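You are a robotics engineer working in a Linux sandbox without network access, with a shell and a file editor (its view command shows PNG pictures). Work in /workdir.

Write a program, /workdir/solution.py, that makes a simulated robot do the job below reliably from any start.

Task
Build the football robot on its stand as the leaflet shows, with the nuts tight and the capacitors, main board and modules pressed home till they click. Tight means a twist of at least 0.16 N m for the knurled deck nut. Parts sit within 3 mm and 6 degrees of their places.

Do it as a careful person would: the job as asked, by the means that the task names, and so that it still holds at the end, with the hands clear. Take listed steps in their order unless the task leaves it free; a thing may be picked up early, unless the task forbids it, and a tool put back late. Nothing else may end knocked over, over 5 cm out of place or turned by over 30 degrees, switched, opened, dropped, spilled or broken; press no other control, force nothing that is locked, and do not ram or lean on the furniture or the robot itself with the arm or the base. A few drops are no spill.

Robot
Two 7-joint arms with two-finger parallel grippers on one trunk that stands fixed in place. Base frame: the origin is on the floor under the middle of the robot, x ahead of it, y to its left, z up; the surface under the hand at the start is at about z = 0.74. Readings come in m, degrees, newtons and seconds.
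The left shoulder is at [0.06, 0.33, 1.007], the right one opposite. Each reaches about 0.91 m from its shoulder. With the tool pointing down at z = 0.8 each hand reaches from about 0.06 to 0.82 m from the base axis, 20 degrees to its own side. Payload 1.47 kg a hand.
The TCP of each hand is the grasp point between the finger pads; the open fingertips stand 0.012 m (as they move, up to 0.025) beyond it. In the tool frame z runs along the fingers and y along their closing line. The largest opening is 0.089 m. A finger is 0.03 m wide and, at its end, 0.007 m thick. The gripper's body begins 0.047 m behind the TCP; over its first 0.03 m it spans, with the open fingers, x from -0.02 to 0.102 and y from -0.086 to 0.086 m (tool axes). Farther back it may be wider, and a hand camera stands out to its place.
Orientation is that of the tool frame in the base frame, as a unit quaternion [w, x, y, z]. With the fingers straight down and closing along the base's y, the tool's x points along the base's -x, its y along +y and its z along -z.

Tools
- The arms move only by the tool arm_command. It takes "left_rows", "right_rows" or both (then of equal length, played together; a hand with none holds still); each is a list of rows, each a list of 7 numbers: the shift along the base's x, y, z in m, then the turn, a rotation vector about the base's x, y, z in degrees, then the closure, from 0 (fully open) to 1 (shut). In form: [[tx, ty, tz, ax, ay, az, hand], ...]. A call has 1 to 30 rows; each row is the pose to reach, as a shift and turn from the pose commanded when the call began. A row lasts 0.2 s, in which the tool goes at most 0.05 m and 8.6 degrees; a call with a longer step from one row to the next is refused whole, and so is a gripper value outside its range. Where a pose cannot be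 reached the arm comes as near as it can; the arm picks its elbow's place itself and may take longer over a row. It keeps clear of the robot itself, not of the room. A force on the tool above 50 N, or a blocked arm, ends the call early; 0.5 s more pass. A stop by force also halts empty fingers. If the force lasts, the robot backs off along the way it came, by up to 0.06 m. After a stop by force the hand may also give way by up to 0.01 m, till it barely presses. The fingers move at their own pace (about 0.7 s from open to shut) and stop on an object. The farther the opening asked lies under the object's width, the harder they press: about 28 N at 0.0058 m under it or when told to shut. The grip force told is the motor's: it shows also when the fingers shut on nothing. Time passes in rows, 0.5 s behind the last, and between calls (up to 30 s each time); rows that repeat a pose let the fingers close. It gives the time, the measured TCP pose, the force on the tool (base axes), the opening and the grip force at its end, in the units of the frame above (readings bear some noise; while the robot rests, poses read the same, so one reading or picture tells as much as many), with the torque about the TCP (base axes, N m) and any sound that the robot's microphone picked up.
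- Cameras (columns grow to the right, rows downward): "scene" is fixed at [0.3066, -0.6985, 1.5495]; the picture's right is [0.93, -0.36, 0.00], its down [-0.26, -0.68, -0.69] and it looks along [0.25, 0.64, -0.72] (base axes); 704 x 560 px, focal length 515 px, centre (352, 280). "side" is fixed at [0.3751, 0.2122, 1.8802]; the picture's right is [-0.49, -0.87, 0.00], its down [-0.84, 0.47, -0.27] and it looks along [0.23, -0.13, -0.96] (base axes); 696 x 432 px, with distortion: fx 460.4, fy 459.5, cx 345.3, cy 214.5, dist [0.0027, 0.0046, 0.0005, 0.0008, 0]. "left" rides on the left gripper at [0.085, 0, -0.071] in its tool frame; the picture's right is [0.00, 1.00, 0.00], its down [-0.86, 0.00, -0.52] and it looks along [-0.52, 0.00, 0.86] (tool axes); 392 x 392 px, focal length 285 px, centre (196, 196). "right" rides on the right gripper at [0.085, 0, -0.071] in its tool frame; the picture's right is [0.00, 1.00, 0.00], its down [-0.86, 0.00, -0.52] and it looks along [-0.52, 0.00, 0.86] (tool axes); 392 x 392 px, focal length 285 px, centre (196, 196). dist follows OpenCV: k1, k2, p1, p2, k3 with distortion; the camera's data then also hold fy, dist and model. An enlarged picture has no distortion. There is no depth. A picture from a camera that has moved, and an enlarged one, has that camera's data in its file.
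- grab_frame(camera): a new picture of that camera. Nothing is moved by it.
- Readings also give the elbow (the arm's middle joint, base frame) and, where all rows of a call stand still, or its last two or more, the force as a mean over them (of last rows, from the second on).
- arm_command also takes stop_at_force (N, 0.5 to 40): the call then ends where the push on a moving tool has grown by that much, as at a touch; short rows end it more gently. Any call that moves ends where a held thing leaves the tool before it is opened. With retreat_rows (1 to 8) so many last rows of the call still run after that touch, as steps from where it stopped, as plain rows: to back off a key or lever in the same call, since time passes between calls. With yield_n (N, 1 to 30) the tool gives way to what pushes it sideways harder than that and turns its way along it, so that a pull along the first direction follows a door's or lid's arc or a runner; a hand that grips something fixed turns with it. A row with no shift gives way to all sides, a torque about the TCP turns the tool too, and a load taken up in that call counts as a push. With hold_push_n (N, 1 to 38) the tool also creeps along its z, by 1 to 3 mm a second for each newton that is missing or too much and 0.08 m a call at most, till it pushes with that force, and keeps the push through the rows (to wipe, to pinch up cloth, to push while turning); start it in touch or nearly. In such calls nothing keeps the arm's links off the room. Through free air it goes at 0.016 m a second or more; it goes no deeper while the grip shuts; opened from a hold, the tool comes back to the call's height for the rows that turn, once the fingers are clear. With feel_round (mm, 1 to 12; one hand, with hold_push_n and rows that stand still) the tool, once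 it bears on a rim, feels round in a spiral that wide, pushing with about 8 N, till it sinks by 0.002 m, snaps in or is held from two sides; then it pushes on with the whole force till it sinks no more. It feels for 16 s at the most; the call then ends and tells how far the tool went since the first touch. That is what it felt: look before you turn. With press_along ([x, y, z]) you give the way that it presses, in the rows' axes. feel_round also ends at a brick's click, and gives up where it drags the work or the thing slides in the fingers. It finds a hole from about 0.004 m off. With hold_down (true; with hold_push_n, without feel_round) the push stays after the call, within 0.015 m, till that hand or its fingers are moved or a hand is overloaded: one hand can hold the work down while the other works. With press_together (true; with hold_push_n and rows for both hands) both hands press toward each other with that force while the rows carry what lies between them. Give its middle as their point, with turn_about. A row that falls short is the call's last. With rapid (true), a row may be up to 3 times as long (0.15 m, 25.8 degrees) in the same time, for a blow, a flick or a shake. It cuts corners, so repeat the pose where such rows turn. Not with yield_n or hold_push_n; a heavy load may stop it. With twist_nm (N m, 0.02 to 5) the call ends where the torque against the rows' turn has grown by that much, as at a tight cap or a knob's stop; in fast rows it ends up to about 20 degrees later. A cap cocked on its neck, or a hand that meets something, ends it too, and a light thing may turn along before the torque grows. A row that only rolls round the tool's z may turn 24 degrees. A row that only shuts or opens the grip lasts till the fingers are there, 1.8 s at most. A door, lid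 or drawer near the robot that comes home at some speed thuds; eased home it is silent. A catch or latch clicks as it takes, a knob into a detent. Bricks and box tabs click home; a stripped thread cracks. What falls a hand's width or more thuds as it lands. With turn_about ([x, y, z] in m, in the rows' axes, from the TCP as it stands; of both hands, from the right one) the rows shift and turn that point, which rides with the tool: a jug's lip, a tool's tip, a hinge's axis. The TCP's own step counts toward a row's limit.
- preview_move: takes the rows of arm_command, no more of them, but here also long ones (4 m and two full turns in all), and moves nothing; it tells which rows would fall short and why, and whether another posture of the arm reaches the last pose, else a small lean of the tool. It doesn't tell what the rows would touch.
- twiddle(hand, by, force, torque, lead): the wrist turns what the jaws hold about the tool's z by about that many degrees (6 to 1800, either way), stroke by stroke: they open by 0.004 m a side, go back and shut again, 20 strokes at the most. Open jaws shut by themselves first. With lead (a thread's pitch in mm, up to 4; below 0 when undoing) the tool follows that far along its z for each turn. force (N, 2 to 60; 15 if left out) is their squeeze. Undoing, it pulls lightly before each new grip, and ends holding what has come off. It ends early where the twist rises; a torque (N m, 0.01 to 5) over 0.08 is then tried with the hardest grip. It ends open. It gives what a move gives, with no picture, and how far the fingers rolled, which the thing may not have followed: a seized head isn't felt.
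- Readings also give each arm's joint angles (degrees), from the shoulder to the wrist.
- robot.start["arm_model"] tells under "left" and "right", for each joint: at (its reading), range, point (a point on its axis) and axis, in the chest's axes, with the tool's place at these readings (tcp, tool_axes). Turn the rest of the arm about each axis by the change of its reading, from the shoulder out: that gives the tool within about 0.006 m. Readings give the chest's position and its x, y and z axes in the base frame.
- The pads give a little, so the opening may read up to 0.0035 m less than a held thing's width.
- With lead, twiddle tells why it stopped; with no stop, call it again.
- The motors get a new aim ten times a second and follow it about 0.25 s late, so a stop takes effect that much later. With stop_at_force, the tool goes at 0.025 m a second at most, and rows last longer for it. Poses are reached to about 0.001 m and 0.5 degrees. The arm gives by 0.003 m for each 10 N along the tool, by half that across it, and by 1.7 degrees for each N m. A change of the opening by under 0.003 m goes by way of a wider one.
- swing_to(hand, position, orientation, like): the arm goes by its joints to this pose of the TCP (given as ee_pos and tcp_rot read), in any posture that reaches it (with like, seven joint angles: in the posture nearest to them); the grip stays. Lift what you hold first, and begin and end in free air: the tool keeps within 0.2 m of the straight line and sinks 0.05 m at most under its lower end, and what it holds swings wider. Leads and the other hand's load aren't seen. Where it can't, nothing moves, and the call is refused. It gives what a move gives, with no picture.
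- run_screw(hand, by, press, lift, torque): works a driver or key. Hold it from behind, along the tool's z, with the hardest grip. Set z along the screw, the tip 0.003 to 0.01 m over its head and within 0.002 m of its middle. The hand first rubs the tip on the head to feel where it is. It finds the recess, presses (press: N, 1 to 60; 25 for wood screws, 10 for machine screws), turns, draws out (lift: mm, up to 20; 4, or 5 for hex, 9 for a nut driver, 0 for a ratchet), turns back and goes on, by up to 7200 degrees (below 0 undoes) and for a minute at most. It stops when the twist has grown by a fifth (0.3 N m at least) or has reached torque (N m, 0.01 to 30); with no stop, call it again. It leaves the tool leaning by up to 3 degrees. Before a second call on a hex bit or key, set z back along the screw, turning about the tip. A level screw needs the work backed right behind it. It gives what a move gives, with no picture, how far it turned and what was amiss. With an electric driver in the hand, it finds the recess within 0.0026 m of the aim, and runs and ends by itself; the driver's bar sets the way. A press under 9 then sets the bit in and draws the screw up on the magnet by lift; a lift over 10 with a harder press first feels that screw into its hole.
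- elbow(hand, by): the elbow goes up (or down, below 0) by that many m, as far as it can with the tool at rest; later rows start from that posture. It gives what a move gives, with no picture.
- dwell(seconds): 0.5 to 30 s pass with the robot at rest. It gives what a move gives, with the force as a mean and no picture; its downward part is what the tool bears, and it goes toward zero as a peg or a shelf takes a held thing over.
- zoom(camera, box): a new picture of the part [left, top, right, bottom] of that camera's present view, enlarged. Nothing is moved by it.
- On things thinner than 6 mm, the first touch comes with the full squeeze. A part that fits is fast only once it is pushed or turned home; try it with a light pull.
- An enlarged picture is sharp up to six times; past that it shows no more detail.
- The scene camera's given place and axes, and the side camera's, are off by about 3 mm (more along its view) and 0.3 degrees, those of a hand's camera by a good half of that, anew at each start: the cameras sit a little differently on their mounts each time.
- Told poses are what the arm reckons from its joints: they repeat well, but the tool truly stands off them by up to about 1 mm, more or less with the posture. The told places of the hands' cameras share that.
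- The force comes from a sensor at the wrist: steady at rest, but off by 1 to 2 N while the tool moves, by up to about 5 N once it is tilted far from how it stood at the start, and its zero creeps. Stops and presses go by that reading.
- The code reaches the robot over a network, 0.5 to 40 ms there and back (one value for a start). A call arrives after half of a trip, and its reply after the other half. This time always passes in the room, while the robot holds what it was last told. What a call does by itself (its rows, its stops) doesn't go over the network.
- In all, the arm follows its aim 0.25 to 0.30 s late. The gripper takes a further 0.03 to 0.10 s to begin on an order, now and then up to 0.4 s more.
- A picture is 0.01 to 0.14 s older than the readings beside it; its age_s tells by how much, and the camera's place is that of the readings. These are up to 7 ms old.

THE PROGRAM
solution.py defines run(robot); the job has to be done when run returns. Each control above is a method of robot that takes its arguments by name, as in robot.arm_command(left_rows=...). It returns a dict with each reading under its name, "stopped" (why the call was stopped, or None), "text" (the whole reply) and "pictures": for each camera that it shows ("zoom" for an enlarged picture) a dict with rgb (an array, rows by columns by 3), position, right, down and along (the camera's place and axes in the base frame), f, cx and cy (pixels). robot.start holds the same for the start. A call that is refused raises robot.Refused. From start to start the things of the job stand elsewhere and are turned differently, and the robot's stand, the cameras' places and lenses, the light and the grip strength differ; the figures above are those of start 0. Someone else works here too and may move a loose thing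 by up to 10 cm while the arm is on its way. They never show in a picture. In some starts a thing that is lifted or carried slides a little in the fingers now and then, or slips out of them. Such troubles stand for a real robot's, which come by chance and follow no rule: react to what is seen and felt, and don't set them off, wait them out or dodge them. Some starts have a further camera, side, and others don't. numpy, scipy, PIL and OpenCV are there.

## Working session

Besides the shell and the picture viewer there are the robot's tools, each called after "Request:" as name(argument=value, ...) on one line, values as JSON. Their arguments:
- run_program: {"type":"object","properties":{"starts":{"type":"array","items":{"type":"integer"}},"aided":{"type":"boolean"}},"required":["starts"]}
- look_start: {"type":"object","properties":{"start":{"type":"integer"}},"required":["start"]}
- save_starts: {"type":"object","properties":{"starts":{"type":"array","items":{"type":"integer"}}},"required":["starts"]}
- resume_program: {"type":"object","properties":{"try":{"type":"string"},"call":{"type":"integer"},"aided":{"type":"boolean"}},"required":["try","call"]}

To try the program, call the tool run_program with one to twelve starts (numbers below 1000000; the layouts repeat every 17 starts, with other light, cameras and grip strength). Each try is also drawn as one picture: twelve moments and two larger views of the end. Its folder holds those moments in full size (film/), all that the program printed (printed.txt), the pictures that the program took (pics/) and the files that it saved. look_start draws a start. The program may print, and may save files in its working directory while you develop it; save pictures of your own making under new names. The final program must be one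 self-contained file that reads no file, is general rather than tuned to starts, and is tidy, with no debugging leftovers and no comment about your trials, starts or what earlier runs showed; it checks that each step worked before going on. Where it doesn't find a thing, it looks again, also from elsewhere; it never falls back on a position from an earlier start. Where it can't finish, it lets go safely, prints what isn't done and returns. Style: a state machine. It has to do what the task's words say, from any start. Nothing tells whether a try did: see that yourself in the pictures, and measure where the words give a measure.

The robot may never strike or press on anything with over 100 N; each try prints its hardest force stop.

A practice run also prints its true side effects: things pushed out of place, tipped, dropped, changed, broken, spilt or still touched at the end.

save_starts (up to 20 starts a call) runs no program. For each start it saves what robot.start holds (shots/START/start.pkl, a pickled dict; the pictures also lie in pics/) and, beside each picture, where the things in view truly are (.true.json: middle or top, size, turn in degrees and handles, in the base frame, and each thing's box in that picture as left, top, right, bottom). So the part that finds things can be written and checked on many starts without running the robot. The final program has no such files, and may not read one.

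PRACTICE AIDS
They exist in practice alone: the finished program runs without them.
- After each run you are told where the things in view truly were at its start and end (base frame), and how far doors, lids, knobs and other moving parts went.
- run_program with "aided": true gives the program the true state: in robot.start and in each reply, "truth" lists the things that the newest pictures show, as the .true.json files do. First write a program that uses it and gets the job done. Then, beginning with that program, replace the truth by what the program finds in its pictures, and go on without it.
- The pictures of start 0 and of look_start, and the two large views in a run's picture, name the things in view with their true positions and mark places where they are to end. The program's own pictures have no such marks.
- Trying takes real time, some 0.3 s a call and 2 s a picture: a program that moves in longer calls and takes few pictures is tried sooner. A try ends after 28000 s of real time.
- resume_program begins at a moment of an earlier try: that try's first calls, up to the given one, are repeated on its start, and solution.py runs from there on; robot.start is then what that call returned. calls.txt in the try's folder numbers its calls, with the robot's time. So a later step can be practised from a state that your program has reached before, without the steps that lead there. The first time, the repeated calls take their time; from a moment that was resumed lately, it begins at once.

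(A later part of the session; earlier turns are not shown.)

```bash
cd /workdir; cat src/10_geometry.py src/15_paints.py
```

```text
import collections
import contextlib
import dataclasses
import enum
import functools
import itertools

import cv2
import numpy as np
from scipy import ndimage
from scipy.spatial import ConvexHull, cKDTree
from scipy.spatial.transform import Rotation

# ---------------------------------------------------------------- geometry

X, Y, Z = np.eye(3)


def unit(v):
    v = np.asarray(v, float)
    return v / np.maximum(np.linalg.norm(v, axis=-1, keepdims=True), 1e-12)


def pose(at=(0, 0, 0), rot=None):
    """A 4 x 4 pose from a place and a rotation matrix."""
    T = np.eye(4)
    T[:3, 3] = at
    if rot is not None:
        T[:3, :3] = rot
    return T


def shift(x=0.0, y=0.0, z=0.0):
    return pose((x, y, z))


def turn(axis, degrees=1.0):
    """The pose that turns about an axis through the origin."""
    return pose(rot=Rotation.from_rotvec(np.asarray(axis, float) * degrees, degrees=True).as_matrix())


def inv(T):
    return pose(-T[:3, :3].T @ T[:3, 3], T[:3, :3].T)


def apply(T, points):
    return np.asarray(points, float) @ T[:3, :3].T + T[:3, 3]


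def rotvec(T):
    return Rotation.from_matrix(T[:3, :3]).as_rotvec(degrees=True)


def nudge(T, step):
    """T shifted by step[:3] and turned about its own origin by the rotation vector step[3:]."""
    return pose(T[:3, 3] + step[:3], turn(step[3:])[:3, :3] @ T[:3, :3])


def offset(T, ref):
    """The step that nudges ref onto T."""
    return np.r_[T[:3, 3] - ref[:3, 3], rotvec(T @ inv(ref))]


def apart(A, B):
    """Distance and angle between two poses."""
    step = offset(A, B)
    return np.linalg.norm(step[:3]), np.linalg.norm(step[3:])


def angle(a, b):
    return np.degrees(np.arccos(np.clip(unit(a) @ unit(b), -1, 1)))


def swing(a, b):
    """The shortest turn that takes direction a to direction b."""
    return turn(unit(np.cross(a, b)), angle(a, b))


def heading(v):
    return np.degrees(np.arctan2(v[1], v[0]))


def levelled(T, height):
    return shift(*T[:2, 3], height) @ turn(Z, heading(T[:3, 0]))


def arc(radius, start, stop, count):
    a = np.radians(np.linspace(start, stop, count))
    return radius * np.c_[np.cos(a), np.sin(a)]


def spread(lo, hi, step):
    """The middles of equal pieces of about that length."""
    count = int(abs(hi - lo) / step + 0.937) or 1
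    return lo + (hi - lo) * (np.arange(count) + 0.5) / count


# ---------------------------------------------------------------- solid models

class Solid:
    """A convex prism of one paint: a counter-clockwise outline swept from lo to hi along a frame's z."""

    def __init__(self, outline, lo, hi, paint, frame=np.eye(4), bevel=0.0, radius=None):
        self.outline, self.lo, self.hi = np.asarray(outline, float), lo, hi
        self.paint, self.frame, self.bevel, self.radius = paint, frame, bevel, radius
        self.sides = np.roll(self.outline, -1, 0) - self.outline
        self.normals = unit(np.c_[self.sides[:, 1], -self.sides[:, 0], np.zeros(len(self.sides))])

    def moved(self, T):
        return Solid(self.outline, self.lo, self.hi, self.paint, T @ self.frame, self.bevel, self.radius)

    def planes(self):
        normals = np.r_[self.normals, [Z, -Z]]
        reach = np.r_[np.sum(self.normals[:, :2] * self.outline, 1), self.hi, -self.lo]
        normals = normals @ self.frame[:3, :3].T
        return np.c_[normals, reach + normals @ self.frame[:3, 3]]

    def corners(self):
        return apply(self.frame, [[*p, z] for p in self.outline for z in (self.lo, self.hi)])

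    def rim(self, step):
        """Places round the outline, with their outward normals."""
        if self.radius:
            a = spread(0, 2 * np.pi, min(step / self.radius, 0.6))
            return [(self.radius * n, n) for n in np.c_[np.cos(a), np.sin(a), 0 * a]]
        return [(np.r_[p + side * s, 0], n) for p, side, n in zip(self.outline, self.sides, self.normals)
                for s in spread(0, 1, step / np.linalg.norm(side))]

    def edges(self, step):
        """Rows of: centre of rounding, tangent, both face normals (zero on a rod's side), rounding radius."""
        b, rows = self.bevel, []
        flat = self.hi - self.lo < 0.3
        for p, n in self.rim(step):
            for z, up in ((self.hi, Z),) if flat else ((self.lo, -Z), (self.hi, Z)):
                rows.append([*(p + z * Z - b * (n + up)), *np.cross(Z, n), *n, *up, b])
        for z in () if flat else spread(self.lo + b, self.hi - b, step):
            if self.radius:
                rows += [[0, 0, z, 0, 0, way, 0, 0, 0, 0, 0, 0, self.radius] for way in (1, -1)]
                continue
            for p, n, m in zip(self.outline, self.normals, np.roll(self.normals, 1, 0)):
                if n @ m < 0.9:
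                    rows.append([*(np.r_[p, z] - b * (n + m)), *Z, *n, *m, b])
        rows = np.array(rows)
        rows[:, :12] = (rows[:, :12].reshape(-1, 3) @ self.frame[:3, :3].T).reshape(-1, 12)
        rows[:, :3] += self.frame[:3, 3]
        return rows

    def skin(self, step):
        """Rows of: a point of the surface, its normal, the area that it stands for."""
        rim, heights = self.rim(step), spread(self.lo, self.hi, step)
        area = np.linalg.norm(self.sides, axis=1).sum() * (self.hi - self.lo) / len(rim) / len(heights)
        rows = [[*(p + z * Z), *n, area] for p, n in rim for z in heights] if area > 0.1 * step else []
        (x0, y0), (x1, y1) = self.outline.min(0), self.outline.max(0)
        grid = np.array([[x, y] for x in spread(x0, x1, step) for y in spread(y0, y1, step)])
        inside = grid[(grid @ self.normals[:, :2].T <= np.sum(self.normals[:, :2] * self.outline, 1)).all(1)]
        area = (x1 - x0) * (y1 - y0) / len(grid)
        rows += [[*p, z, *up, area] for p in inside for z, up in ((self.lo, -Z), (self.hi, Z))]
        rows = np.array(rows).reshape(-1, 7)
        return np.c_[apply(self.frame, rows[:, :3]), rows[:, 3:6] @ self.frame[:3, :3].T, rows[:, 6]]


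def span(extent):
    """A pair of limits; one number stands for a width about zero."""
    return (-extent / 2, extent / 2) if np.isscalar(extent) else tuple(sorted(extent))


def box(xs, ys, zs, paint, bevel=0.0):
    (x0, x1), (y0, y1) = span(xs), span(ys)
    return Solid([[x0, y0], [x1, y0], [x1, y1], [x0, y1]], *span(zs), paint, bevel=bevel)


def rod(axis, through, diameter, ends, paint, bevel=0.0):
    """A cylinder through a point; its ends are measured from there along the axis."""
    count = 8 if diameter < 8 else 14 if diameter < 30 else 22
    outline = arc(diameter / (1 + np.cos(np.pi / count)), 0, 360, count + 1)[:-1]
    frame = pose(through) @ (turn(X, 180) if axis[2] == -1 else swing(Z, axis))
    return Solid(outline, *span(ends), paint, frame, bevel, diameter / 2)


def patch(xs, ys, z, paint):
    return box(xs, ys, (z - 0.05, z + 0.05), paint)


def spot(axis, at, diameter, paint):
    return rod(axis, at, diameter, 0.1, paint)


def fence(xs, ys, wall, height, paint):
    """Four walls round a pocket."""
    (x0, x1), (y0, y1), zs = span(xs), span(ys), (0, height)
    return [box((x0 - wall, x1 + wall), ends, zs, paint) for ends in ((y0 - wall, y0), (y1, y1 + wall))] + \
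           [box(ends, ys, zs, paint) for ends in ((x0 - wall, x0), (x1, x1 + wall))]


def placed(T, solids):
    return [s.moved(T) for s in solids]


class Shape:
    """Solids that move as one, with the samples that fitting and clearance checks need."""

    def __init__(self, solids, step=2.0):
        self.solids, self.step = solids, step
        planes = [s.planes() for s in solids]
        self.planes = np.concatenate(planes)
        self.first = np.cumsum([0] + [len(p) for p in planes[:-1]])
        self.paints = np.array([PAINT_NAMES.index(s.paint) for s in solids])
        corners = np.concatenate([s.corners() for s in solids])
        self.corners = corners[ConvexHull(corners).vertices]
        self.middle = (corners.min(0) + corners.max(0)) / 2
        self.radius = np.linalg.norm(corners - self.middle, axis=1).max()
        self.round = all(s.radius and abs(s.frame[2, 2]) > 0.99 for s in solids)

    def edges(self):
        """Edge samples and the solid of each."""
        rows = [s.edges(self.step) for s in self.solids]
        return np.concatenate(rows), np.repeat(np.arange(len(rows)), [len(r) for r in rows])

    def skin(self):
        """Surface samples that lie open, and the paint of each."""
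        rows = [s.skin(1.6 * self.step) for s in self.solids]
        paints = np.repeat(self.paints, [len(r) for r in rows])
        rows = np.concatenate(rows)
        lies_open = self.distance(rows[:, :3] + 0.02 * rows[:, 3:6]) > 0
        return rows[lies_open], paints[lies_open]

    def cloud(self):
        return np.r_[self.skin[0][:, :3], self.corners]

    def distance(self, points):
        """About how far points lie outside the shape; below zero inside."""
        beyond = points @ self.planes[:, :3].T - self.planes[:, 3]
        return np.maximum.reduceat(beyond, self.first, 1).min(1)

    def cast(self, origins, rays):
        """Distance to the first hit of each ray (inf where none) and the solid that is hit."""
        planes = self.planes.astype(np.float32)
        slope = rays.astype(np.float32) @ planes[:, :3].T
        slope[np.abs(slope) < 1e-7] = 1e-7
        t = (planes[:, 3] - np.atleast_2d(origins).astype(np.float32) @ planes[:, :3].T) / slope
        enter = np.maximum.reduceat(np.where(slope < 0, t, -np.inf), self.first, 1)
        leave = np.minimum.reduceat(np.where(slope > 0, t, np.inf), self.first, 1)
        enter[(enter > leave) | (enter < 0)] = np.inf
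        return enter.min(1), enter.argmin(1)


# ---------------------------------------------------------------- paints

DARK, RED, ORANGE, YELLOW, GREEN, BLUE, WOOD, GREY, EDGE = HUES = range(9)

# Typical colour of each paint, the hue that it answers to, and those that it may give rise to under some light.
PAINTS = {
    "metal": ((125, 120, 100), {}, (DARK, YELLOW, WOOD)),
    "plate": ((125, 120, 100), {GREY: 0.6}, (DARK, YELLOW, WOOD)),
    "black": ((35, 32, 28), {DARK: 0.85}, ()),
    "print": ((110, 100, 85), {GREY: 0.4, EDGE: 0.7}, HUES),
    "red": ((170, 25, 20), {RED: 1}, (DARK, ORANGE)),
    "orange": ((175, 65, 20), {ORANGE: 1}, (DARK, RED, YELLOW, WOOD)),
    "yellow": ((205, 140, 35), {YELLOW: 1}, (ORANGE, WOOD)),
    "green": ((25, 85, 35), {GREEN: 0.9}, (DARK,)),
    "blue": ((45, 65, 140), {BLUE: 1}, (DARK,)),
    "teal": ((15, 85, 115), {BLUE: 0.7}, (DARK,)),
    "wood": ((180, 125, 65), {WOOD: 1}, (ORANGE, YELLOW)),
    "white": ((215, 200, 170), {}, (YELLOW,)),
    "paper": ((215, 200, 170), {}, HUES),
    "finger": ((30, 28, 25), {}, HUES),
    "table": ((185, 170, 145), {}, ()),
}
PAINT_NAMES = list(PAINTS)
PAINT_RGB = np.array([rgb for rgb, _, _ in PAINTS.values()], float)
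PAINT_HUES = np.array([[hues.get(hue, 0) for hue in HUES] for _, hues, _ in PAINTS.values()], np.float32)
SHINY = np.isin(PAINT_NAMES, ["metal", "plate"])
VIVID = np.isin(PAINT_NAMES, ["black", "red", "orange", "green", "blue"])


def table_colour(rgb, on_table):
    """The colour of the bare table in a picture: that of the brighter ones among the paler pixels."""
    pixels = rgb[on_table if on_table.mean() > 0.1 else np.ones_like(on_table)][::7].astype(float)
    paleness = pixels[:, 2] / (pixels[:, 0] + 30)
    pixels = pixels[(paleness > 0.8 * np.percentile(paleness, 85)) & (pixels[:, 1] >= 0.7 * np.percentile(pixels[:, 1], 85))]
    return np.percentile(pixels, 60, axis=0) + 1 if len(pixels) else PAINT_RGB[-1]


def thin_edges(smooth):
    """Lines one pixel wide along the sharp edges, from 0 to 1 by their contrast."""
    dx, dy = cv2.Sobel(smooth, -1, 1, 0), cv2.Sobel(smooth, -1, 0, 1)
    strength = np.maximum(np.sqrt(np.sum(dx * dx + dy * dy, 2)) / 3 - 14, 0)
    return (cv2.Canny(dx.astype(np.int16), dy.astype(np.int16), 20, 30, L2gradient=True) > 0) * strength / (strength + 20)


def blur_hue(layer, hue, blur):
    """A blurred hue map; that of the edges keeps its strength whatever the blur."""
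    layer = cv2.GaussianBlur(layer, (0, 0), blur)
    return 1.2 * np.tanh(1.6 * blur * layer) if hue == EDGE else layer


def hue_maps(rgb, smooth, white):
    """How much (0 to 255) each pixel looks like each of HUES, given the colour of the bare table."""
    colour = (rgb / white).astype(np.float32)
    hue = (cv2.cvtColor(colour, cv2.COLOR_RGB2HSV)[..., 0] + 60) % 360 - 60
    value = colour.max(2)
    strength = (value - colour.min(2)) / (value + 0.15)

    def band(x, *knots):
        return np.interp(x, knots, (0, 1, 1, 0)[:len(knots)])

    vivid = band(strength, 0.36, 0.52)
    glare = band(colour[..., 1], 1.16, 1.28)
    maps = [vivid * band(hue, -35, -20, 9, 15), vivid * band(hue, 9, 15, 26, 32),
            np.maximum(band(strength, 0.43, 0.56) * band(hue, 26, 33, 62, 75), 0.8 * glare),
            band(strength, 0.15, 0.3) * band(hue, 75, 95, 170, 190) * (1 - glare),
            band(strength, 0.28, 0.44) * band(hue, 185, 200, 250, 270) * (1 - glare),
            band(strength, 0.18, 0.28, 0.45, 0.56) * band(hue, 20, 28, 42, 50) * band(value, 0.35, 0.55)]
    plain = np.clip(1 - sum(maps), 0, 1)
    dark, grey = plain * (1 - band(value, 0.25, 0.5)), plain * (1 - band(value, 0.55, 0.9))
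    return (255 * np.dstack([dark, *maps, grey * (1 - dark), thin_edges(smooth)])).round().astype(np.uint8)
```

```bash
cd /workdir; cat src/30_vision.py; cat dev/data.py dev/x_dev.py dev/mk.py dev/short.sh
```

```text
# ---------------------------------------------------------------- pictures and edge fitting

class Picture:
    """A picture, the pose of the camera that took it, and the shapes that stand in its view."""

    def __init__(self, rgb, focus, centre, camera, blockers=()):
        self.rgb, self.f, self.centre = rgb, focus, np.array(centre) - 0.5
        self.pose, self.blockers = camera, blockers

    def smooth(self):
        return cv2.GaussianBlur(self.rgb.astype(np.float32), (0, 0), 0.8)

    def hues(self):
        return hue_maps(self.rgb, self.smooth, table_colour(self.rgb, self.shows_table((330, 880, -600, 600))))

    def shows_table(self, area):
        """Which pixels look toward this area (x0, x1, y0, y1) of the table."""
        rays, eye = self.rays(np.indices(self.rgb.shape[1::-1]).T), self.pose[:3, 3]
        x, y, _ = (eye + rays * (TABLE - eye[2]) / np.minimum(rays[..., 2:], -1e-3)).transpose(2, 0, 1)
        return (x > area[0]) & (x < area[1]) & (y > area[2]) & (y < area[3])

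    def covers(self, bodies):
        """For each paint that shows of these placed shapes, the pixels that it takes up."""
        size, stride = self.rgb.shape[1::-1], 4
        rays = self.rays(np.indices(size).T[stride // 2::stride, stride // 2::stride])
        paints = first_hit(bodies, self.pose[:3, 3], rays.reshape(-1, 3))[1].reshape(rays.shape[:2])
        return {PAINT_NAMES[paint]: cv2.dilate(cv2.resize(np.uint8(paints == paint), size), np.ones((9, 9), np.uint8)) > 0
                for paint in np.unique(paints[paints >= 0])}

    def project(self, points):
        """Pixels and depths of points in the base frame."""
        local = apply(inv(self.pose), points)
        depth = np.maximum(local[..., 2], 1.0)
        return self.centre + self.f * local[..., :2] / depth[..., None], depth

    def shows(self, pixels, margin=2):
        return ((pixels > margin) & (pixels < np.array(self.rgb.shape[1::-1]) - 1 - margin)).all(-1)

    def may_show(self, shape, T):
        centre, depth = self.project(apply(T, shape.middle))
        return depth < shape.radius or self.shows(centre, -1.3 * shape.radius * self.f / depth)

    def shows_whole(self, shape, T):
        pixels = self.project(apply(T, shape.corners))[0]
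        return self.shows(pixels).mean() > 0.7

    def rays(self, pixels):
        flat = (np.asarray(pixels, float) - self.centre) / self.f
        return unit(np.concatenate([flat, np.ones_like(flat[..., :1])], -1)) @ self.pose[:3, :3].T


def first_hit(bodies, eye, rays):
    """Distance, paint and solid (of the first body only, else -1) where rays meet placed shapes."""
    far, paint, solid = np.full(len(rays), np.inf), np.full(len(rays), -1), np.full(len(rays), -1)
    for k, (shape, T) in enumerate(bodies):
        to_middle = apply(T, shape.middle) - eye
        near = np.flatnonzero(np.linalg.norm(np.cross(rays, to_middle), axis=1) < shape.radius)
        if len(near):
            hit, which = shape.cast(apply(inv(T), eye), rays[near] @ T[:3, :3])
            closer = hit < far[near] - 0.01
            near, which = near[closer], which[closer]
            far[near], paint[near], solid[near] = hit[closer], shape.paints[which], -1 if k else which
    return far, paint, solid


class Outline:
    """The edges of a placed shape that one picture should show, and the contrast across them."""

    def __init__(self, picture, shape, T, others=()):
        self.picture, self.shape = picture, shape
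        rows, owner = shape.edges
        self.index = np.flatnonzero(picture.shows(picture.project(apply(T, rows[:, :3]))[0], 4))
        points, out, facing = self.locate(T)
        self.index, points, out = self.index[facing > 0], points[facing > 0], out[facing > 0]
        facing, eye = facing[facing > 0], picture.pose[:3, 3]
        bodies = [(shape, T), *others, *picture.blockers]
        far = np.linalg.norm(points - eye, axis=1)
        _, inner, solid = first_hit(bodies, eye, unit(points - 0.35 * out - eye))
        behind, outer, _ = first_hit(bodies, eye, unit(points + 0.5 * out - eye))
        keep = (solid == owner[self.index]) & (behind > far - 1.5) & (outer != PAINT_NAMES.index("finger"))
        keep &= (inner != outer) | (facing == 2) | (behind > far + 3)
        self.index, inner, outer = self.index[keep], inner[keep], outer[keep]
        contrast = PAINT_RGB[outer] - PAINT_RGB[inner]
        self.signed = np.linalg.norm(contrast, axis=1) > 45
        self.signed &= ~(SHINY[inner] & ~VIVID[outer]) & ~(SHINY[outer] & ~VIVID[inner])
        self.contrast = unit(contrast)
        self.weight = np.where(inner == outer, 0.3, np.where(self.signed, 1.0, 0.6))

    def locate(self, T):
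        """Edge points, outward directions across the view, and how many of their two faces show."""
        rows = self.shape.edges[0][self.index]
        centre, tangent, n1, n2 = rows[:, :3], rows[:, 3:6], rows[:, 6:9], rows[:, 9:12]
        view = unit(apply(inv(T), self.picture.pose[:3, 3]) - centre)
        out = np.cross(tangent, view)
        sideways = np.linalg.norm(out, axis=1) > 0.25
        out = unit(out) * np.where(np.sum(out * (n1 + n2), 1) < 0, -1, 1)[:, None]
        facing = (np.sum(n1 * view, 1) > 0.03).astype(int) + (np.sum(n2 * view, 1) > 0.03) + ~n1.any(1)
        points = centre + rows[:, 12:] * np.where(facing[:, None] == 2, unit(n1 + n2), out)
        return apply(T, points), out @ T[:3, :3].T, facing * sideways

    def profiles(self, T, reach):
        """Edge points, their directions, offsets along those, and the edge strength (0 to 1) at each."""
        points, out, _ = self.locate(T)
        pixels, depth = self.picture.project(points)
        across = self.picture.project(points + out)[0] - pixels
        self.grain = np.median(depth) / self.picture.f
        grain = max(self.grain, reach / 22)
        count = int(np.ceil(max(reach, 2.5 * grain) / grain * 1.5))
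        offsets = np.arange(-count - 2, count + 3) * grain / 1.5
        along = unit(across[:, ::-1] * [1, -1]) * 0.3 * self.shape.step * np.linalg.norm(across, axis=1)[:, None]
        lines = pixels[:, None] + offsets[:, None] * across[:, None]
        colours = sum(cv2.remap(self.picture.smooth, (lines + k * along[:, None]).astype(np.float32), None,
                                cv2.INTER_LINEAR, borderMode=cv2.BORDER_REPLICATE) for k in (-1, 0, 1)) / 3
        change = colours[:, 3:-1] - colours[:, 1:-3] + 0.5 * (colours[:, 4:] - colours[:, :-4])
        strength = np.where(self.signed[:, None], np.maximum(np.sum(change * self.contrast[:, None], 2), 0),
                            np.linalg.norm(change, axis=2))
        strength = np.maximum(strength - 6, 0)
        return points, out, offsets[2:-2], strength / (strength + 25)

    def match(self, T, reach):
        """Edge points, their directions, how far off the picture's edges lie, and a weight for each."""
        points, out, offsets, strength = self.profiles(T, reach)
        left, mid, right = strength[:, :-2], strength[:, 1:-1], strength[:, 2:]
        worth = mid * ((mid > left) & (mid >= right)) / (1 + (1.5 * offsets[1:-1] / offsets[-1]) ** 2)
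        pick = np.arange(len(points)), worth.argmax(1)
        fine = 0.5 * (left - right)[pick] / np.minimum((left - 2 * mid + right)[pick], -1e-6)
        found = offsets[1:-1][pick[1]] + np.clip(fine, -0.5, 0.5) * (offsets[1] - offsets[0])
        return points, out, found, self.weight * mid[pick] * (worth[pick] > 0)


def outlines(pictures, shape, T, others):
    found = [Outline(picture, shape, T, others) for picture in pictures if picture.may_show(shape, T)]
    return [o for o in found if len(o.index) >= 4]


def levers(points, out, T):
    """How each edge point moves along its direction under a nudge of T."""
    return np.c_[out, np.radians(np.cross(points - T[:3, 3], out))]


def best_step(tables, prior, sigma, rng):
    """The nudge that lays most edge points on edges, sought at random over the spread sigma."""
    step, width = np.zeros(6), np.array(sigma, float)
    total = sum(weight.sum() for *_, weight in tables)
    for count in (1500, 400, 300):
        steps = step + np.r_[[np.zeros(6)], rng.normal(size=(count, 6)) * width]
        worth = -0.004 * total * np.sum(((steps + prior) / sigma) ** 2, 1)
        for lever, offsets, strength, weight in tables:
            column = ((steps @ lever.T - offsets[0]) / (offsets[1] - offsets[0])).round().astype(int)
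            worth += strength[np.arange(len(lever)), np.clip(column, 0, len(offsets) - 1)] @ weight
        step, width = steps[worth.argmax()], width * 0.35
    return step


def refine(shape, T, pictures, sigma, others=(), pivot=None):
    """Fit a placed shape to the edges in pictures.

    sigma: how far T may be off, as three shifts and three turns in the pivot's frame, or else about the shape's middle.
    Returns the pose and the share of its edges that the pictures bear out.
    """
    sigma, rng = np.array(sigma, float), np.random.default_rng(0)
    start = pivot = pose(apply(T, shape.middle)) if pivot is None else pivot
    to_shape, into_axes = inv(pivot) @ T, np.kron(np.eye(2), pivot[:3, :3])
    wide = np.clip(2 * max(sigma[:3].max(), np.radians(sigma[3:].max()) * shape.radius * 0.7), 1.5, 7)
    seen = outlines(pictures, shape, T, others)
    if seen:
        tables = []
        for outline in seen:
            points, out, offsets, strength = outline.profiles(T, wide)
            strength = ndimage.gaussian_filter1d(strength, max(wide / 12 / (offsets[1] - offsets[0]), 0.3))
            strength[:, [0, -1]] = 0
            few = slice(None, None, 1 + len(points) // 400)
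            tables.append((levers(points, out, pivot)[few] @ into_axes, offsets, strength[few], outline.weight[few]))
        pivot = nudge(pivot, into_axes @ best_step(tables, 0, sigma, rng))
    for turn_number, reach in enumerate((wide / 3, wide / 4, wide / 6, 0.8, 0.7, 0.7)):
        reach, T = max(reach, 0.7), pivot @ to_shape
        if turn_number in (0, 3):
            seen = outlines(pictures, shape, T, others)
        normal, pull = np.diag(sigma ** -2), -(offset(pivot, start) @ into_axes) / sigma ** 2
        for outline in seen:
            points, out, found, weight = outline.match(T, reach)
            weight = weight * (1 + (found / max(0.35 * reach, outline.grain)) ** 2) ** -2 / (0.4 + outline.grain) ** 2
            lever = levers(points, out, pivot) @ into_axes
            normal, pull = normal + lever.T @ (lever * weight[:, None]), pull + lever.T @ (weight * found)
        pivot = nudge(pivot, into_axes @ np.linalg.solve(normal, pull))
    return pivot @ to_shape, support(seen, pivot @ to_shape)


def support(seen, T):
    """The share of outlines that lies on edges of the pictures."""
    borne = expected = 0.0
    for outline in seen:
        _, _, found, weight = outline.match(T, 0.7)
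        borne += weight @ (np.abs(found) < 0.3 + outline.grain)
        expected += outline.weight.sum()
    return borne / (expected + 3)


# ---------------------------------------------------------------- search by colour

def sphere_points(count):
    z = spread(-1, 1, 2 / count)
    a = np.arange(len(z)) * np.pi * (3 - np.sqrt(5))
    return np.c_[np.sqrt(1 - z * z) * np.cos(a), np.sqrt(1 - z * z) * np.sin(a), z]


VIEW_DIRECTIONS = sphere_points(150)
SIDES_UP = np.array([T[:3, :3] for T in (np.eye(4), turn(Y, -90), turn(X, 180), turn(Y, 90), turn(X, 90), turn(X, -90))])


@functools.lru_cache(None)
def looks(shape):
    """Blurred hue patterns of a shape from every direction: per level of detail the blur, points and hues."""
    size, pitch, distance = 60, shape.radius / 25, 20 * shape.radius
    pixels, levels = np.indices((size, size)).T, {4: [], 2: []}
    for direction in VIEW_DIRECTIONS:
        eye = shape.middle + distance * direction
        camera = Picture(pixels, distance / pitch, (size / 2, size / 2), pose(eye) @ swing(Z, -direction))
        rays = camera.rays(pixels)
        far, paint, _ = first_hit([(shape, np.eye(4))], eye, rays.reshape(-1, 3))
        hit = np.isfinite(far).reshape(size, size)
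        outside, nearest = ndimage.distance_transform_edt(~hit, return_indices=True)
        points = eye + rays * np.minimum(far, 2 * distance).reshape(size, size)[tuple(nearest)][..., None]
        hues = PAINT_HUES[paint].reshape(size, size, -1)
        outline = Outline(camera, shape, np.eye(4))
        u, v = camera.project(outline.locate(np.eye(4))[0])[0].round().astype(int).T
        np.add.at(hues[..., EDGE], (v, u), 0.65 * outline.weight * shape.step / pitch)
        for stride, rows in levels.items():
            keep = np.zeros_like(hit)
            keep[stride // 2::stride, stride // 2::stride] = True
            keep &= outside <= 1.5 * stride
            blurred = np.dstack([blur_hue(hues[..., hue], hue, 0.6 * stride) for hue in HUES])
            rows.append(np.c_[points[keep], blurred[keep], keep[keep]])
    padded = {stride: np.array([np.pad(r, ((0, max(map(len, rows)) - len(r)), (0, 0))) for r in rows], np.float32)
              for stride, rows in levels.items()}
    return [(0.6 * stride * pitch, rows) for stride, rows in padded.items()]


class Evidence:
    """The hue maps of some pictures and what each is worth, less what is already accounted for."""

    def __init__(self, pictures, known=(), wary=True):
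        self.pictures, self.wary = list(pictures), wary
        clear = [~np.any([np.zeros(p.rgb.shape[:2]), *p.covers(p.blockers).values()], 0)[..., None] for p in pictures]
        self.hues = [p.hues * mask for p, mask in zip(pictures, clear)]
        self.worth = [np.full_like(p.hues, 255) * mask for p, mask in zip(pictures, clear)]
        self.account_for(known)

    def discount(self, k, mask, hues):
        for hue in hues:
            self.hues[k][rows, columns, hue] = 0
            self.worth[k][rows, columns, hue] = np.minimum(self.worth[k][rows, columns, hue], 77)

    def account_for(self, bodies):
        """Discount the hues of known things; if wary, also all that bare metal and wood may look like."""
        self.blurred = {}
        for k, picture in enumerate(self.pictures):
            for paint, cover in picture.covers([body for body in bodies if picture.may_show(*body)]).items():
                _, hues, spill = PAINTS[paint]
                self.discount(k, cover, {*hues, GREY})
                if self.wary or paint not in ("metal", "plate", "wood"):
                    self.discount(k, cover, spill)
                    self.discount(k, cover & ~ndimage.binary_erosion(cover, iterations=7) if paint == "wood" else cover, [EDGE])

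    def keep_to(self, area):
        """Discount what lies beside this area (x0, x1, y0, y1) of the table."""
        self.blurred = {}
        for k, picture in enumerate(self.pictures):
            self.discount(k, ~picture.shows_table(area), HUES[:EDGE])

    def read(self, k, pixels, blur, hues):
< truncated lines 275-325 >
...= (view[..., :3] - shape.middle.astype(np.float32)) @ into.transpose(0, 2, 1)
            local += apply(inv(eye), places)[:, None].astype(np.float32)
            pixels = local[..., :2] * (picture.f / np.maximum(local[..., 2:], 1)) + picture.centre.astype(np.float32)
            seen, worth = self.read(k, pixels, blur * picture.f / depth, used)
            model = view[..., 3:-1]
            cross += np.einsum("hnc,hnc->h", model, seen)
            own += np.einsum("hnc,hnc->h", model * model, worth)
            other += np.einsum("hnc,hnc->h", seen * view[..., -1:], seen)
        return 2 * cross - own, 2 * cross / (own + other + 0.5)

    def likeness(self, shape, T):
        return self.rate(shape, apply(T, shape.middle)[None], T[None, :3, :3], 1)[1][0]

    def search(self, kind, place, width, ground, rng, rounds=6):
        """The likeliest distinct poses of a kind of thing near a place on the ground, with the likeness of each."""
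        shape, wobble, spin = kind.shape, kind.wobble, 0.0
        count = (260 if rounds > 1 else 100) * kind.sides * (3 if wobble else 1)
        side = np.arange(count) % kind.sides
        yaws = rng.uniform(*kind.yaws, (count, 1))
        turns = Rotation.from_euler("z", yaws, degrees=True).as_matrix() @ SIDES_UP[side]
        places = np.tile(np.array(place, float), (count, 1))
        resting = rng.random(count) < (0.6 if wobble else 1)
        for level, keep in ((0, 40), (0, 24), (0, 16), (1, 12), (1, 9), (1, 7))[:rounds]:
            leans = rng.normal(size=(len(places), 3)) * [wobble, wobble, spin]
            turns = Rotation.from_rotvec(leans, degrees=True).as_matrix() @ turns
            places = places + rng.normal(size=places.shape) * width
            floor = ground - (turns[:, 2] @ (shape.corners - shape.middle).T).min(1) if kind.loose else shape.middle[2] + kind.level
            places[:, 2] = np.where(resting, floor, np.maximum(places[:, 2], floor))
            gain, likeness = np.hstack([self.rate(shape, places[k:k + 800], turns[k:k + 800], level) for k in range(0, len(places), 800)])
            worth = gain + likeness * np.abs(gain).max() * 0.7
            worth -= 0.04 * np.abs(worth).max() * ~resting
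            axes = turns[..., 2] if shape.round else turns.reshape(-1, 9) / np.sqrt(3)
            upright, chosen, twins = np.where(side == 0, worth, -np.inf).argmax(), [], np.zeros(len(places))
            while len(chosen) < keep and np.isfinite(worth.max()):
                chosen.append(worth.argmax())
                twins += axes @ axes[chosen[-1]] > 0.92
                worth[chosen[-1]] = worth[twins >= (1 if level else 3)] = -np.inf
            chosen += [upright] * (upright not in chosen)
            found = [(pose(places[k], turns[k]) @ shift(*-shape.middle), likeness[k]) for k in chosen]
            if likeness[chosen].max() < 0.25 + 0.1 * level:
                return []
            again = np.repeat(chosen, 40 if level else 20)
            places, turns, resting, side = places[again], turns[again], resting[again], side[again]
            width, wobble, spin = width * 0.6, wobble * 0.65, spin * 0.6 if spin else 10.0
        return found
import os; os.environ['OMP_NUM_THREADS']=os.environ['OPENBLAS_NUM_THREADS']='1'
import sys,glob,json,pickle,os,time; sys.path.insert(0,'/workdir/dev')
from mont import mont
for f in sorted(glob.glob('/workdir/src/[0-6]*.py')): exec(compile(open(f).read(),f,'exec'))
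src=open('/workdir/dev/measure.py').read(); exec(src[src.index('def draw'):src.index('def bundle')])
def load(f):
    d=json.load(open(f[:-4]+'.json')); R=Rotation.from_matrix(np.array([d['right'],d['down'],d['along']]).T).as_matrix()
    p=Picture(cv2.imread(f)[...,::-1].copy(),d['f'],(d['cx'],d['cy']),pose(1000*np.array(d['position']),R)); p.name=f; return p
np.set_printoptions(precision=2,suppress=True,linewidth=170)
SH={'drive unit':DRIVE,'kicker solenoid':SOLENOID,'dribbler head':DRIBBLER,'spacer sleeve':SLEEVE,'deck plate':DECK,'battery pack':BATTERY,'kicker capacitor':CAPACITOR,'knurled deck nut':NUT,'main board':BOARD}
def true_pose(t):
    sh=SH[t['name']]; R=turn(Z,t['yaw'])
    if t['name']=='drive unit' and t['tilt']>90: R=turn(Z,t['yaw']+180)@turn(Y,-t['tilt'])
    elif t['name']=='drive unit': R=R@turn(Y,-t['tilt'])
    return shift(*np.array(t['centre'])*1000)@R@shift(*-sh.middle)
TN={'drive unit':'drive','kicker solenoid':'solenoid','dribbler head':'dribbler','spacer sleeve':'sleeve','deck plate':'deck','battery pack':'battery','kicker capacitor':'capacitor','knurled deck nut':'nut','main board':'board'}
def survey9(run):
    pics=[load(f) for f in [f for f in sorted(glob.glob(f'/workdir/runs/{run}/pics/*.png')) if '/000_' not in f][:17]]
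    for p in pics: p.tool=p.pose@inv(HAND_CAMERA); p.blockers=[(fingers(89),p.tool)]
    return pics
def compare(scene,truth):
    out=[]
    for name,kind in KINDS.items():
        line=''
        for th in scene.all(name):
            T=th.pose; sh=kind.shape; c=th.middle; tt=[t_ for t_ in truth if TN.get(t_['name'])==name]; e=f'{c.round(0)} {heading(T[:3,0]):.0f}' if th.merit<1.2 else ''
            tilt=angle(T[:3,2],Z)
            if tt:
                t_=min(tt,key=lambda t_:np.linalg.norm(np.array(t_['centre'])*1000-c)); d=np.linalg.norm(c-np.array(t_['centre'])*1000)
                dy=0 if sh.round or tilt>30 else (heading(T[:3,0])-t_['yaw']+180)%360-180
                if name=='dribbler': dy=(dy+90)%180-90
                e=f"" if d<7 and abs(tilt-t_['tilt'])<9 and abs(dy)<9 else f"BAD {c.round(0)} d {d:.0f} tilt {tilt:.0f}/{t_['tilt']} dy {dy:.0f}"
            line+=f' {th.merit:.2f}'+(f' {e},' if e else '')
        out.append(name+(' MISSING' if scene.missing(kind) else '')+line)
    return ' '.join(out)
def run_dir(run): return sorted(glob.glob(f'/workdir/runs/{run}*'),key=len)[0]
def state(run,n,kind='*'): return pickle.load(open(glob.glob(f'{run_dir(run)}/state_{n:04d}_{kind}.pkl')[0],'rb'))
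def scene_of(d):
    sc=Scene(); sc.things=[Thing(KINDS[n],T,b,m,STEPS[k-1] if k else None) for n,T,b,m,k in d['things']]; return sc
@functools.lru_cache(None)
def cams_of(run): return pickle.load(open(run_dir(run)+'/cams.pkl','rb'))
def pic(run,n,d=None):
    c=cams_of(run)[n]; cam=c['camera'] if 'camera' in c else c['told']@d['mounts'][c['hand']=='right']
    p=Picture(cv2.imread(f'{run_dir(run)}/p_{n:04d}.jpg')[...,::-1].copy(),c['f'],c['centre']+.5,cam,[(fingers(round(c['opening'])),c['tool']),(PALM_FRONT,c['tool'])])
    p.tool,p.truth,p.n=c['tool'],c['truth'],n; return p
def pics(run,a,b,d=None): return [pic(run,n,d) for n in sorted(cams_of(run)) if a<n<=b]

def job_of(run,n,kind='*'):
    d=state(run,n,kind)
    class R: start=d['start']
    job=Job(R); job.scene=sc=scene_of(d); job.thing=None if d['thing'] is None else sc.things[d['thing']]
    for h,m,c in zip(job.hands,d.get('cameras') or [HAND_CAMERA@m for m in d['mounts']],d['closure']): h.camera=m; h.closure=c; h.read(d["last"]); h.aim=h.pose
    job.hand=job.hands[d['hand']]; job.held=d['held']; vars(job).update(d['extra'])
    job.shunned=[(None if h is None else job.hands[h],T) for h,T in d.get('shunned',[])]
    if d['way']: a,g,o,goal,fin=d['way']; job.way=Plan(job.hands[a],Grip(*g),o,goal,fin)
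    return job,d
def run(robot):
    import pickle, time, os, json, re, traceback
    np.set_printoptions(precision=2,suppress=True,linewidth=200)
    RESUME=globals().get('RESUME'); spent={}; cams={}; out_file=open('log.txt','w')
    def say(*a): print(*a,file=out_file,flush=True)
    class Spy:
        Refused=robot.Refused; n=0; start=dict(robot.start); last=robot.start
        def __getattr__(s,name):
            def f(**k):
                s.n+=1
                t=time.time(); r=getattr(robot,name)(**k); spent[name]=spent.get(name,0)+time.time()-t
                if name=='swing_to': say('      ! swing',s.n,k['hand'],r[k['hand']+'_joint angles'])
                if 'left_ee_pos' in r: s.last=r
                s.truth=r.get('truth') or s.truth
                for l in r['text'].split('\n'):
                    if l.startswith('heard') or (l.startswith('stopped') and 'as much as was asked' not in l): say('      !',s.n,l[:230])
                return r
            return f
    spy=Spy(); spy.truth=[]
    if RESUME:
        d=pickle.loads(RESUME); spy.start=d['start']; spy.n=d['n']
    job=Job(spy); state=State.CALIBRATE
    def dump(state):
        sc=job.scene; w=job.way
        d=dict(n=spy.n,state=state.name,start={k:v for k,v in spy.start.items() if k not in('pictures','truth')},last={k:v for k,v in spy.last.items() if k not in('pictures','truth')},
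            things=[(t.kind.name,t.pose,t.borne,t.merit,t.seated and STEPS.index(t.seated)+1) for t in sc.things],thing=sc.things.index(job.thing) if job.thing in sc.things else None,
            cameras=[h.camera for h in job.hands],shunned=[(h and job.hands.index(h),T) for h,T in job.shunned],visits={(s and STEPS.index(s)+1,t.name):c for (s,t),c in job.visits.items()},closure=[h.closure for h in job.hands],heard=[h.heard for h in job.hands],hand=job.hands.index(job.hand),held=job.held,
            way=w and (job.hands.index(w.hand),(w.grip.tool,w.grip.width,w.grip.flaw,w.grip.final),w.opening,w.goal,w.final),step=job.step and STEPS.index(job.step),
            extra={k:v for k,v in vars(job).items() if isinstance(v,(int,float,bool,np.ndarray,np.bool_)) and k!='held'})
        pickle.dump(d,open(f'state_{spy.n:04d}_{state.name}.pkl','wb'))
    if RESUME:
        sc=job.scene; sc.things=[Thing(KINDS[n],T,b,m,STEPS[k-1] if k else None) for n,T,b,m,k in d['things']]; job.thing=None if d['thing'] is None else sc.things[d['thing']]
        for h,m,c,he in zip(job.hands,d.get('cameras') or [HAND_CAMERA@m for m in d['mounts']],d['closure'],d['heard']): h.camera=m; h.closure=c; h.read(d["last"]); h.aim=h.pose; h.heard=he
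        job.hand=job.hands[d['hand']]; job.held=d['held']; spy.last=d['last']; vars(job).update(d['extra'])
        if d['way']: a,g,o,goal,fin=d['way']; job.way=Plan(job.hands[a],Grip(*g),o,goal,fin)
        job.shunned=[(None if h is None else job.hands[h],T) for h,T in d.get('shunned',[])]; job.visits.update({(STEPS[s-1] if s else None,State[t]):c for (s,t),c in d.get('visits',{}).items()})
        state=State[d['state']]
    TN={'drive':'drive unit','solenoid':'kicker solenoid','dribbler':'dribbler head','sleeve':'spacer sleeve','deck':'deck plate','battery':'battery pack','capacitor':'kicker capacitor','nut':'knurled deck nut','board':'main board'}
    def vs_truth(kind,T):
        c=apply(T,kind.shape.middle); tt=[t for t in spy.truth if t['name']==TN.get(kind.name)]
        if not tt: return ''
        t=min(tt,key=lambda t:np.linalg.norm(np.array(t['centre'])*1000-c))
        return f"[truth-est {(np.array(t['centre'])*1000-c).round(1)} tilt {t['tilt']}/{angle(T[:3,2],Z):.0f} yaw {t['yaw']}/{heading(T[:3,0]):.0f}]"
    def save(tag,p,shape,T):
        im=np.ascontiguousarray(p.rgb[...,::-1]); o=Outline(p,shape,T,[t.body for t in job.scene.things if t.kind.shape is not shape and not (shape is CHASSIS and t.kind.name=='chassis')])
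        if len(o.index):
            for q,s in zip(p.project(o.locate(T)[0])[0],o.signed): cv2.circle(im,tuple(int(round(x*8)) for x in q),7,(0,255,0) if s else (255,0,255),-1,cv2.LINE_AA,3)
        cv2.imwrite(f'v_{spy.n:04d}_{tag}.jpg',im,[cv2.IMWRITE_JPEG_QUALITY,85])
    def log(tag,*what):
        out=[]
        for w in what:
            if isinstance(w,tuple) and isinstance(w[0],Picture): save(tag,*w)
            elif isinstance(w,Picture): save(tag,w,*job.thing.body)
            elif isinstance(w,Thing): out.append(vs_truth(w.kind,w.pose))
            elif isinstance(w,Exception): out.append(str(w)[:200] if isinstance(w,(Trouble,robot.Refused)) else 'BUG '+traceback.format_exc())
            elif isinstance(w,(float,np.floating)): out.append(f'{w:.2f}')
            elif isinstance(w,str): out.append(' '.join(l for l in w.split('\n') if not re.match(r'(left|right)[_ ](ee|tcp|wrist|mean|open|finger|joint|elbow)|chest|time:|stopped|heard',l)))
            else: out.append(str(w))
        say('    ',spy.n,tag,*out)
    job.log=log
    def spy_pic(h):
        take=h.picture
        def picture(box=None):
            p=take(box); cv2.imwrite(f'p_{spy.n:04d}.jpg',p.rgb[...,::-1],[cv2.IMWRITE_JPEG_QUALITY,96,cv2.IMWRITE_JPEG_SAMPLING_FACTOR,cv2.IMWRITE_JPEG_SAMPLING_FACTOR_444])
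            cams[spy.n]=dict(hand=h.name,tool=h.tool_in(p),camera=p.pose,f=p.f,centre=p.centre,opening=h.opening,truth=spy.truth); return p
        h.picture=picture
    for h in job.hands: spy_pic(h)
    t0=time.time()
    if 'before' in globals(): state=before(job,state,spy) or state
    while state is not State.DONE:
        dump(state)
        if 'stop' in globals() and stop(job,state): break
        say(spy.n,state.name,job.step.name if job.step else '',f't{time.time()-t0:.0f} r{spy.last["time"]:.0f} tangle {job.hands[0].tangle:.0f} {job.hands[1].tangle:.0f}')
        was=state; state=job.advance(state)
        if was is State.SURVEY: say('   ',' '.join(f'{t.kind.name} {t.merit:.2f}' for t in job.scene.things),'MISSING',[k.name for k in KINDS.values() if job.scene.missing(k)])
        if was is State.CALIBRATE: say('   ',[offset(h.camera,HAND_CAMERA)[:3] for h in job.hands])
        if was is State.INSPECT and job.thing: say(f'    {job.thing.middle.round(0)} merit {job.thing.merit:.2f} borne {job.thing.borne:.2f}',vs_truth(job.thing.kind,job.thing.pose))
        if was is State.PLAN and state is State.PICK:
            w=job.way; say('   ',w.hand.name,f'w{w.grip.width} lean {angle((job.thing.pose@w.grip.tool)[:3,2],-Z):.0f}>{angle((w.goal@w.grip.tool)[:3,2],-Z):.0f} tilt {angle(job.thing.pose[:3,2],Z):.0f}>{angle(w.goal[:3,2],Z):.0f} open {w.opening:.0f} final {w.final} goal {w.goal[:3,3].round(0)}')
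        if was is State.REVIEW: say('    chassis',job.chassis.pose[:3,3],heading(job.chassis.pose[:3,0]))
    pickle.dump(cams,open('cams.pkl','wb'))
    print('calls',spy.n,'real',round(time.time()-t0),{k:round(v) for k,v in spent.items()},'cpu',round(time.process_time()),'left',len(job.steps))
"""usage: mk.py [RUN CALL] [-s 'stop expr'] [-x extra.py] -> solution.py with the dev harness"""
import sys,glob,subprocess,argparse
a=argparse.ArgumentParser(); a.add_argument('run',nargs='?'); a.add_argument('call',nargs='?',type=int); a.add_argument('-s'); a.add_argument('-x'); a.add_argument('-t'); a=a.parse_args()
x=''
if a.run:
    fs=sorted(glob.glob(f'/workdir/runs/{a.run}*/**/state_{a.call:04d}_{a.t or "*"}.pkl',recursive=True),key=lambda f:__import__('os').path.getmtime(f)); print(fs[0])
    x+=f'RESUME={open(fs[0],"rb").read()!r}\n'
if a.s: x+=f'def stop(job,state):\n    return {a.s}\n'
if a.x: x+=open(a.x).read()
open('/tmp/x.py','w').write(x+'\n')
subprocess.run(['bash','/workdir/dev/build.sh','/tmp/x.py','dev/x_dev.py'])
grep -v -E " (held|over|hover|grip) [0-9-]" /workdir/runs/$1/log.txt | cut -c1-${2:-200} | awk '!/CHOOSE|PLAN |PICK|INSERT|VERIFY|PRESS/'
```

```bash
cd /workdir; grep -n -E "SCREW|twiddle|undo|! " runs/022_start2/log.txt | sed -n '1,60p' | cut -c1-420; grep -h -E "twiddle" runs/022_start{3,5,6,11}/log.txt runs/021_start9/log.txt | cut -c1-330 | head -40
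```

```text
176:      ! 366 heard: snap
197:      ! 400 heard: snap
303:      ! 560 stopped in row 3 (right hand): it sank and bears again, or is held from two sides; the commanded pose is now the measured one
305:560 SCREW nut t1779 r1247 tangle 22 45
306:     565 twiddle 1080.00 2.77 fingers rolled: 1080.0 strokes: 7
307:     566 twiddle 2160.00 1.77 fingers rolled: 1080.0 strokes: 7
308:      ! 567 stopped: it turns too hard, or the strokes slip, at about 0.23 N m
309:     567 twiddle 2402.00 1.77 fingers rolled: 242.0 strokes: 4
310:     568 undo 4.77 34.70 fingers rolled: -970.0 strokes: 6
311:     569 undo 7.67 34.70 fingers rolled: -900.0 strokes: 6
312:      ! 570 stopped: it has come off its thread and is still held
313:     570 undo 13.37 22.40 fingers rolled: -360.0 strokes: 3
323:      ! 583 stopped in row 3 (right hand): it sank and bears again, or is held from two sides; the commanded pose is now the measured one
325:583 SCREW nut t2647 r1605 tangle 22 29
326:     584 twiddle 1080.00 4.77 fingers rolled: 1080.0 strokes: 7
327:     585 twiddle 2160.00 1.27 fingers rolled: 1080.0 strokes: 7
328:      ! 586 stopped: the twist at the wrist rose to the torque asked for
329:     586 twiddle 2402.00 1.27 fingers rolled: 242.0 strokes: 4
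349:621 SCREW nut t3077 r1842 tangle 22 25
350:     622 twiddle 1140.00 4.57 fingers rolled: 1140.0 strokes: 7
351:     623 twiddle 2220.00 2.77 fingers rolled: 1080.0 strokes: 7
352:     624 twiddle 3120.00 2.47 fingers rolled: 900.0 strokes: 7
353:     625 twiddle 3840.00 1.27 fingers rolled: 720.0 strokes: 7
354:     626 undo 3.37 34.70 fingers rolled: -850.0 strokes: 7
355:     627 undo 5.77 34.70 fingers rolled: -950.0 strokes: 6
356:      ! 628 stopped: it has come off its thread and is still held
357:     628 undo 12.67 22.40 fingers rolled: -900.0 strokes: 6
367:638 SCREW nut t3874 r2321 tangle 22 20
368:     643 twiddle 1140.00 4.37 fingers rolled: 1140.0 strokes: 7
369:     644 twiddle 2210.00 2.37 fingers rolled: 1070.0 strokes: 7
370:     645 twiddle 2930.00 2.47 fingers rolled: 720.0 strokes: 6
371:     646 twiddle 3508.00 1.47 fingers rolled: 578.0 strokes: 8
372:     647 twiddle 4608.00 0.87 fingers rolled: 1100.0 strokes: 7
373:     648 undo 2.07 34.70 fingers rolled: -557.0 strokes: 9
374:     649 undo 4.17 34.70 fingers rolled: -870.0 strokes: 6
375:     650 undo 6.97 34.30 fingers rolled: -900.0 strokes: 6
378:      ! 652 stopped in row 6 (right hand): the held thing left the tool; the commanded pose is now the measured one
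382:      ! swing 656 right [-19.3, -27.9, -8.5, 124.4, -3.8, 83.2, -46.4]
392:      ! 687 stopped in row 6 (right hand): the held thing left the tool; the commanded pose is now the measured one
404:      ! 719 stopped in row 9 (right hand): the held thing left the tool; the commanded pose is now the measured one
416:      ! 751 stopped in row 8 (right hand): the held thing left the tool; the commanded pose is now the measured one
419:      ! swing 754 right [-17.8, -28.2, -9.4, 124.6, -4.7, 83.3, -45.7]
429:      ! 786 stopped in row 8 (right hand): the held thing left the tool; the commanded pose is now the measured one
441:      ! 817 stopped in row 8 (right hand): the held thing left the tool; the commanded pose is now the measured one
453:      ! 849 stopped in row 10 (left hand): the held thing left the tool; the commanded pose is now the measured one
456:      ! swing 852 left [-20.3, -28.0, -7.7, 124.6, -3.4, 83.1, -46.9]
474:      ! 897 stopped in row 6 (left hand): the held thing left the tool; the commanded pose is now the measured one
     550 twiddle 1160.00 5.77 fingers rolled: 1160.0 strokes: 7
     551 twiddle 2189.00 3.17 fingers rolled: 1029.0 strokes: 9
     585 twiddle 1130.00 3.57 fingers rolled: 1130.0 strokes: 7
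     586 twiddle 2214.00 -0.53 fingers rolled: 1084.0 strokes: 9
     587 twiddle 2215.00 -0.43 fingers rolled: 1.0 strokes: 2
     622 twiddle 1130.00 3.47 fingers rolled: 1130.0 strokes: 7
     623 twiddle 2215.00 0.07 fingers rolled: 1085.0 strokes: 9
     624 twiddle 2216.00 0.17 fingers rolled: 1.0 strokes: 2
     560 twiddle 1020.00 3.97 fingers rolled: 1020.0 strokes: 7
     561 twiddle 2100.00 1.37 fingers rolled: 1080.0 strokes: 7
     562 twiddle 2214.00 1.27 fingers rolled: 114.0 strokes: 4
     598 twiddle 1120.00 3.57 fingers rolled: 1120.0 strokes: 7
     599 twiddle 2151.00 1.17 fingers rolled: 1031.0 strokes: 8
     635 twiddle 1150.00 3.87 fingers rolled: 1150.0 strokes: 7
     636 twiddle 2181.00 2.07 fingers rolled: 1031.0 strokes: 8
     641 twiddle 1130.00 5.07 fingers rolled: 1130.0 strokes: 7
     642 twiddle 2171.00 2.17 fingers rolled: 1041.0 strokes: 8
     674 twiddle 1130.00 4.87 fingers rolled: 1130.0 strokes: 7
     675 twiddle 2191.00 2.07 fingers rolled: 1061.0 strokes: 8
     711 twiddle 1110.00 4.47 fingers rolled: 1110.0 strokes: 7
     712 twiddle 2190.00 2.97 fingers rolled: 1080.0 strokes: 7
     713 twiddle 2191.00 2.97 fingers rolled: 1.0 strokes: 2
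     565 twiddle 1160.00 5.07 fingers rolled: 1160.0 strokes: 7
     566 twiddle 2169.00 2.77 fingers rolled: 1009.0 strokes: 8
     619 twiddle 990.00 5.87 fingers rolled: 990.0 strokes: 7
     620 twiddle 2070.00 3.57 fingers rolled: 1080.0 strokes: 7
     621 twiddle 2178.00 2.97 fingers rolled: 108.0 strokes: 3
     718 twiddle 1150.00 2.37 fingers rolled: 1150.0 strokes: 7
     719 twiddle 2206.00 1.57 fingers rolled: 1056.0 strokes: 8
     709 twiddle 1200.00 4.37 fingers rolled: 1200.0 strokes: 7
     710 twiddle 2179.00 1.87 fingers rolled: 979.0 strokes: 8
     805 twiddle 1130.00 4.67 fingers rolled: 1130.0 strokes: 7
     806 twiddle 2160.00 2.77 fingers rolled: 1030.0 strokes: 8
     901 twiddle 990.00 4.17 fingers rolled: 990.0 strokes: 7
     902 twiddle 2070.00 1.87 fingers rolled: 1080.0 strokes: 7
     903 twiddle 2179.00 1.27 fingers rolled: 109.0 strokes: 3
```

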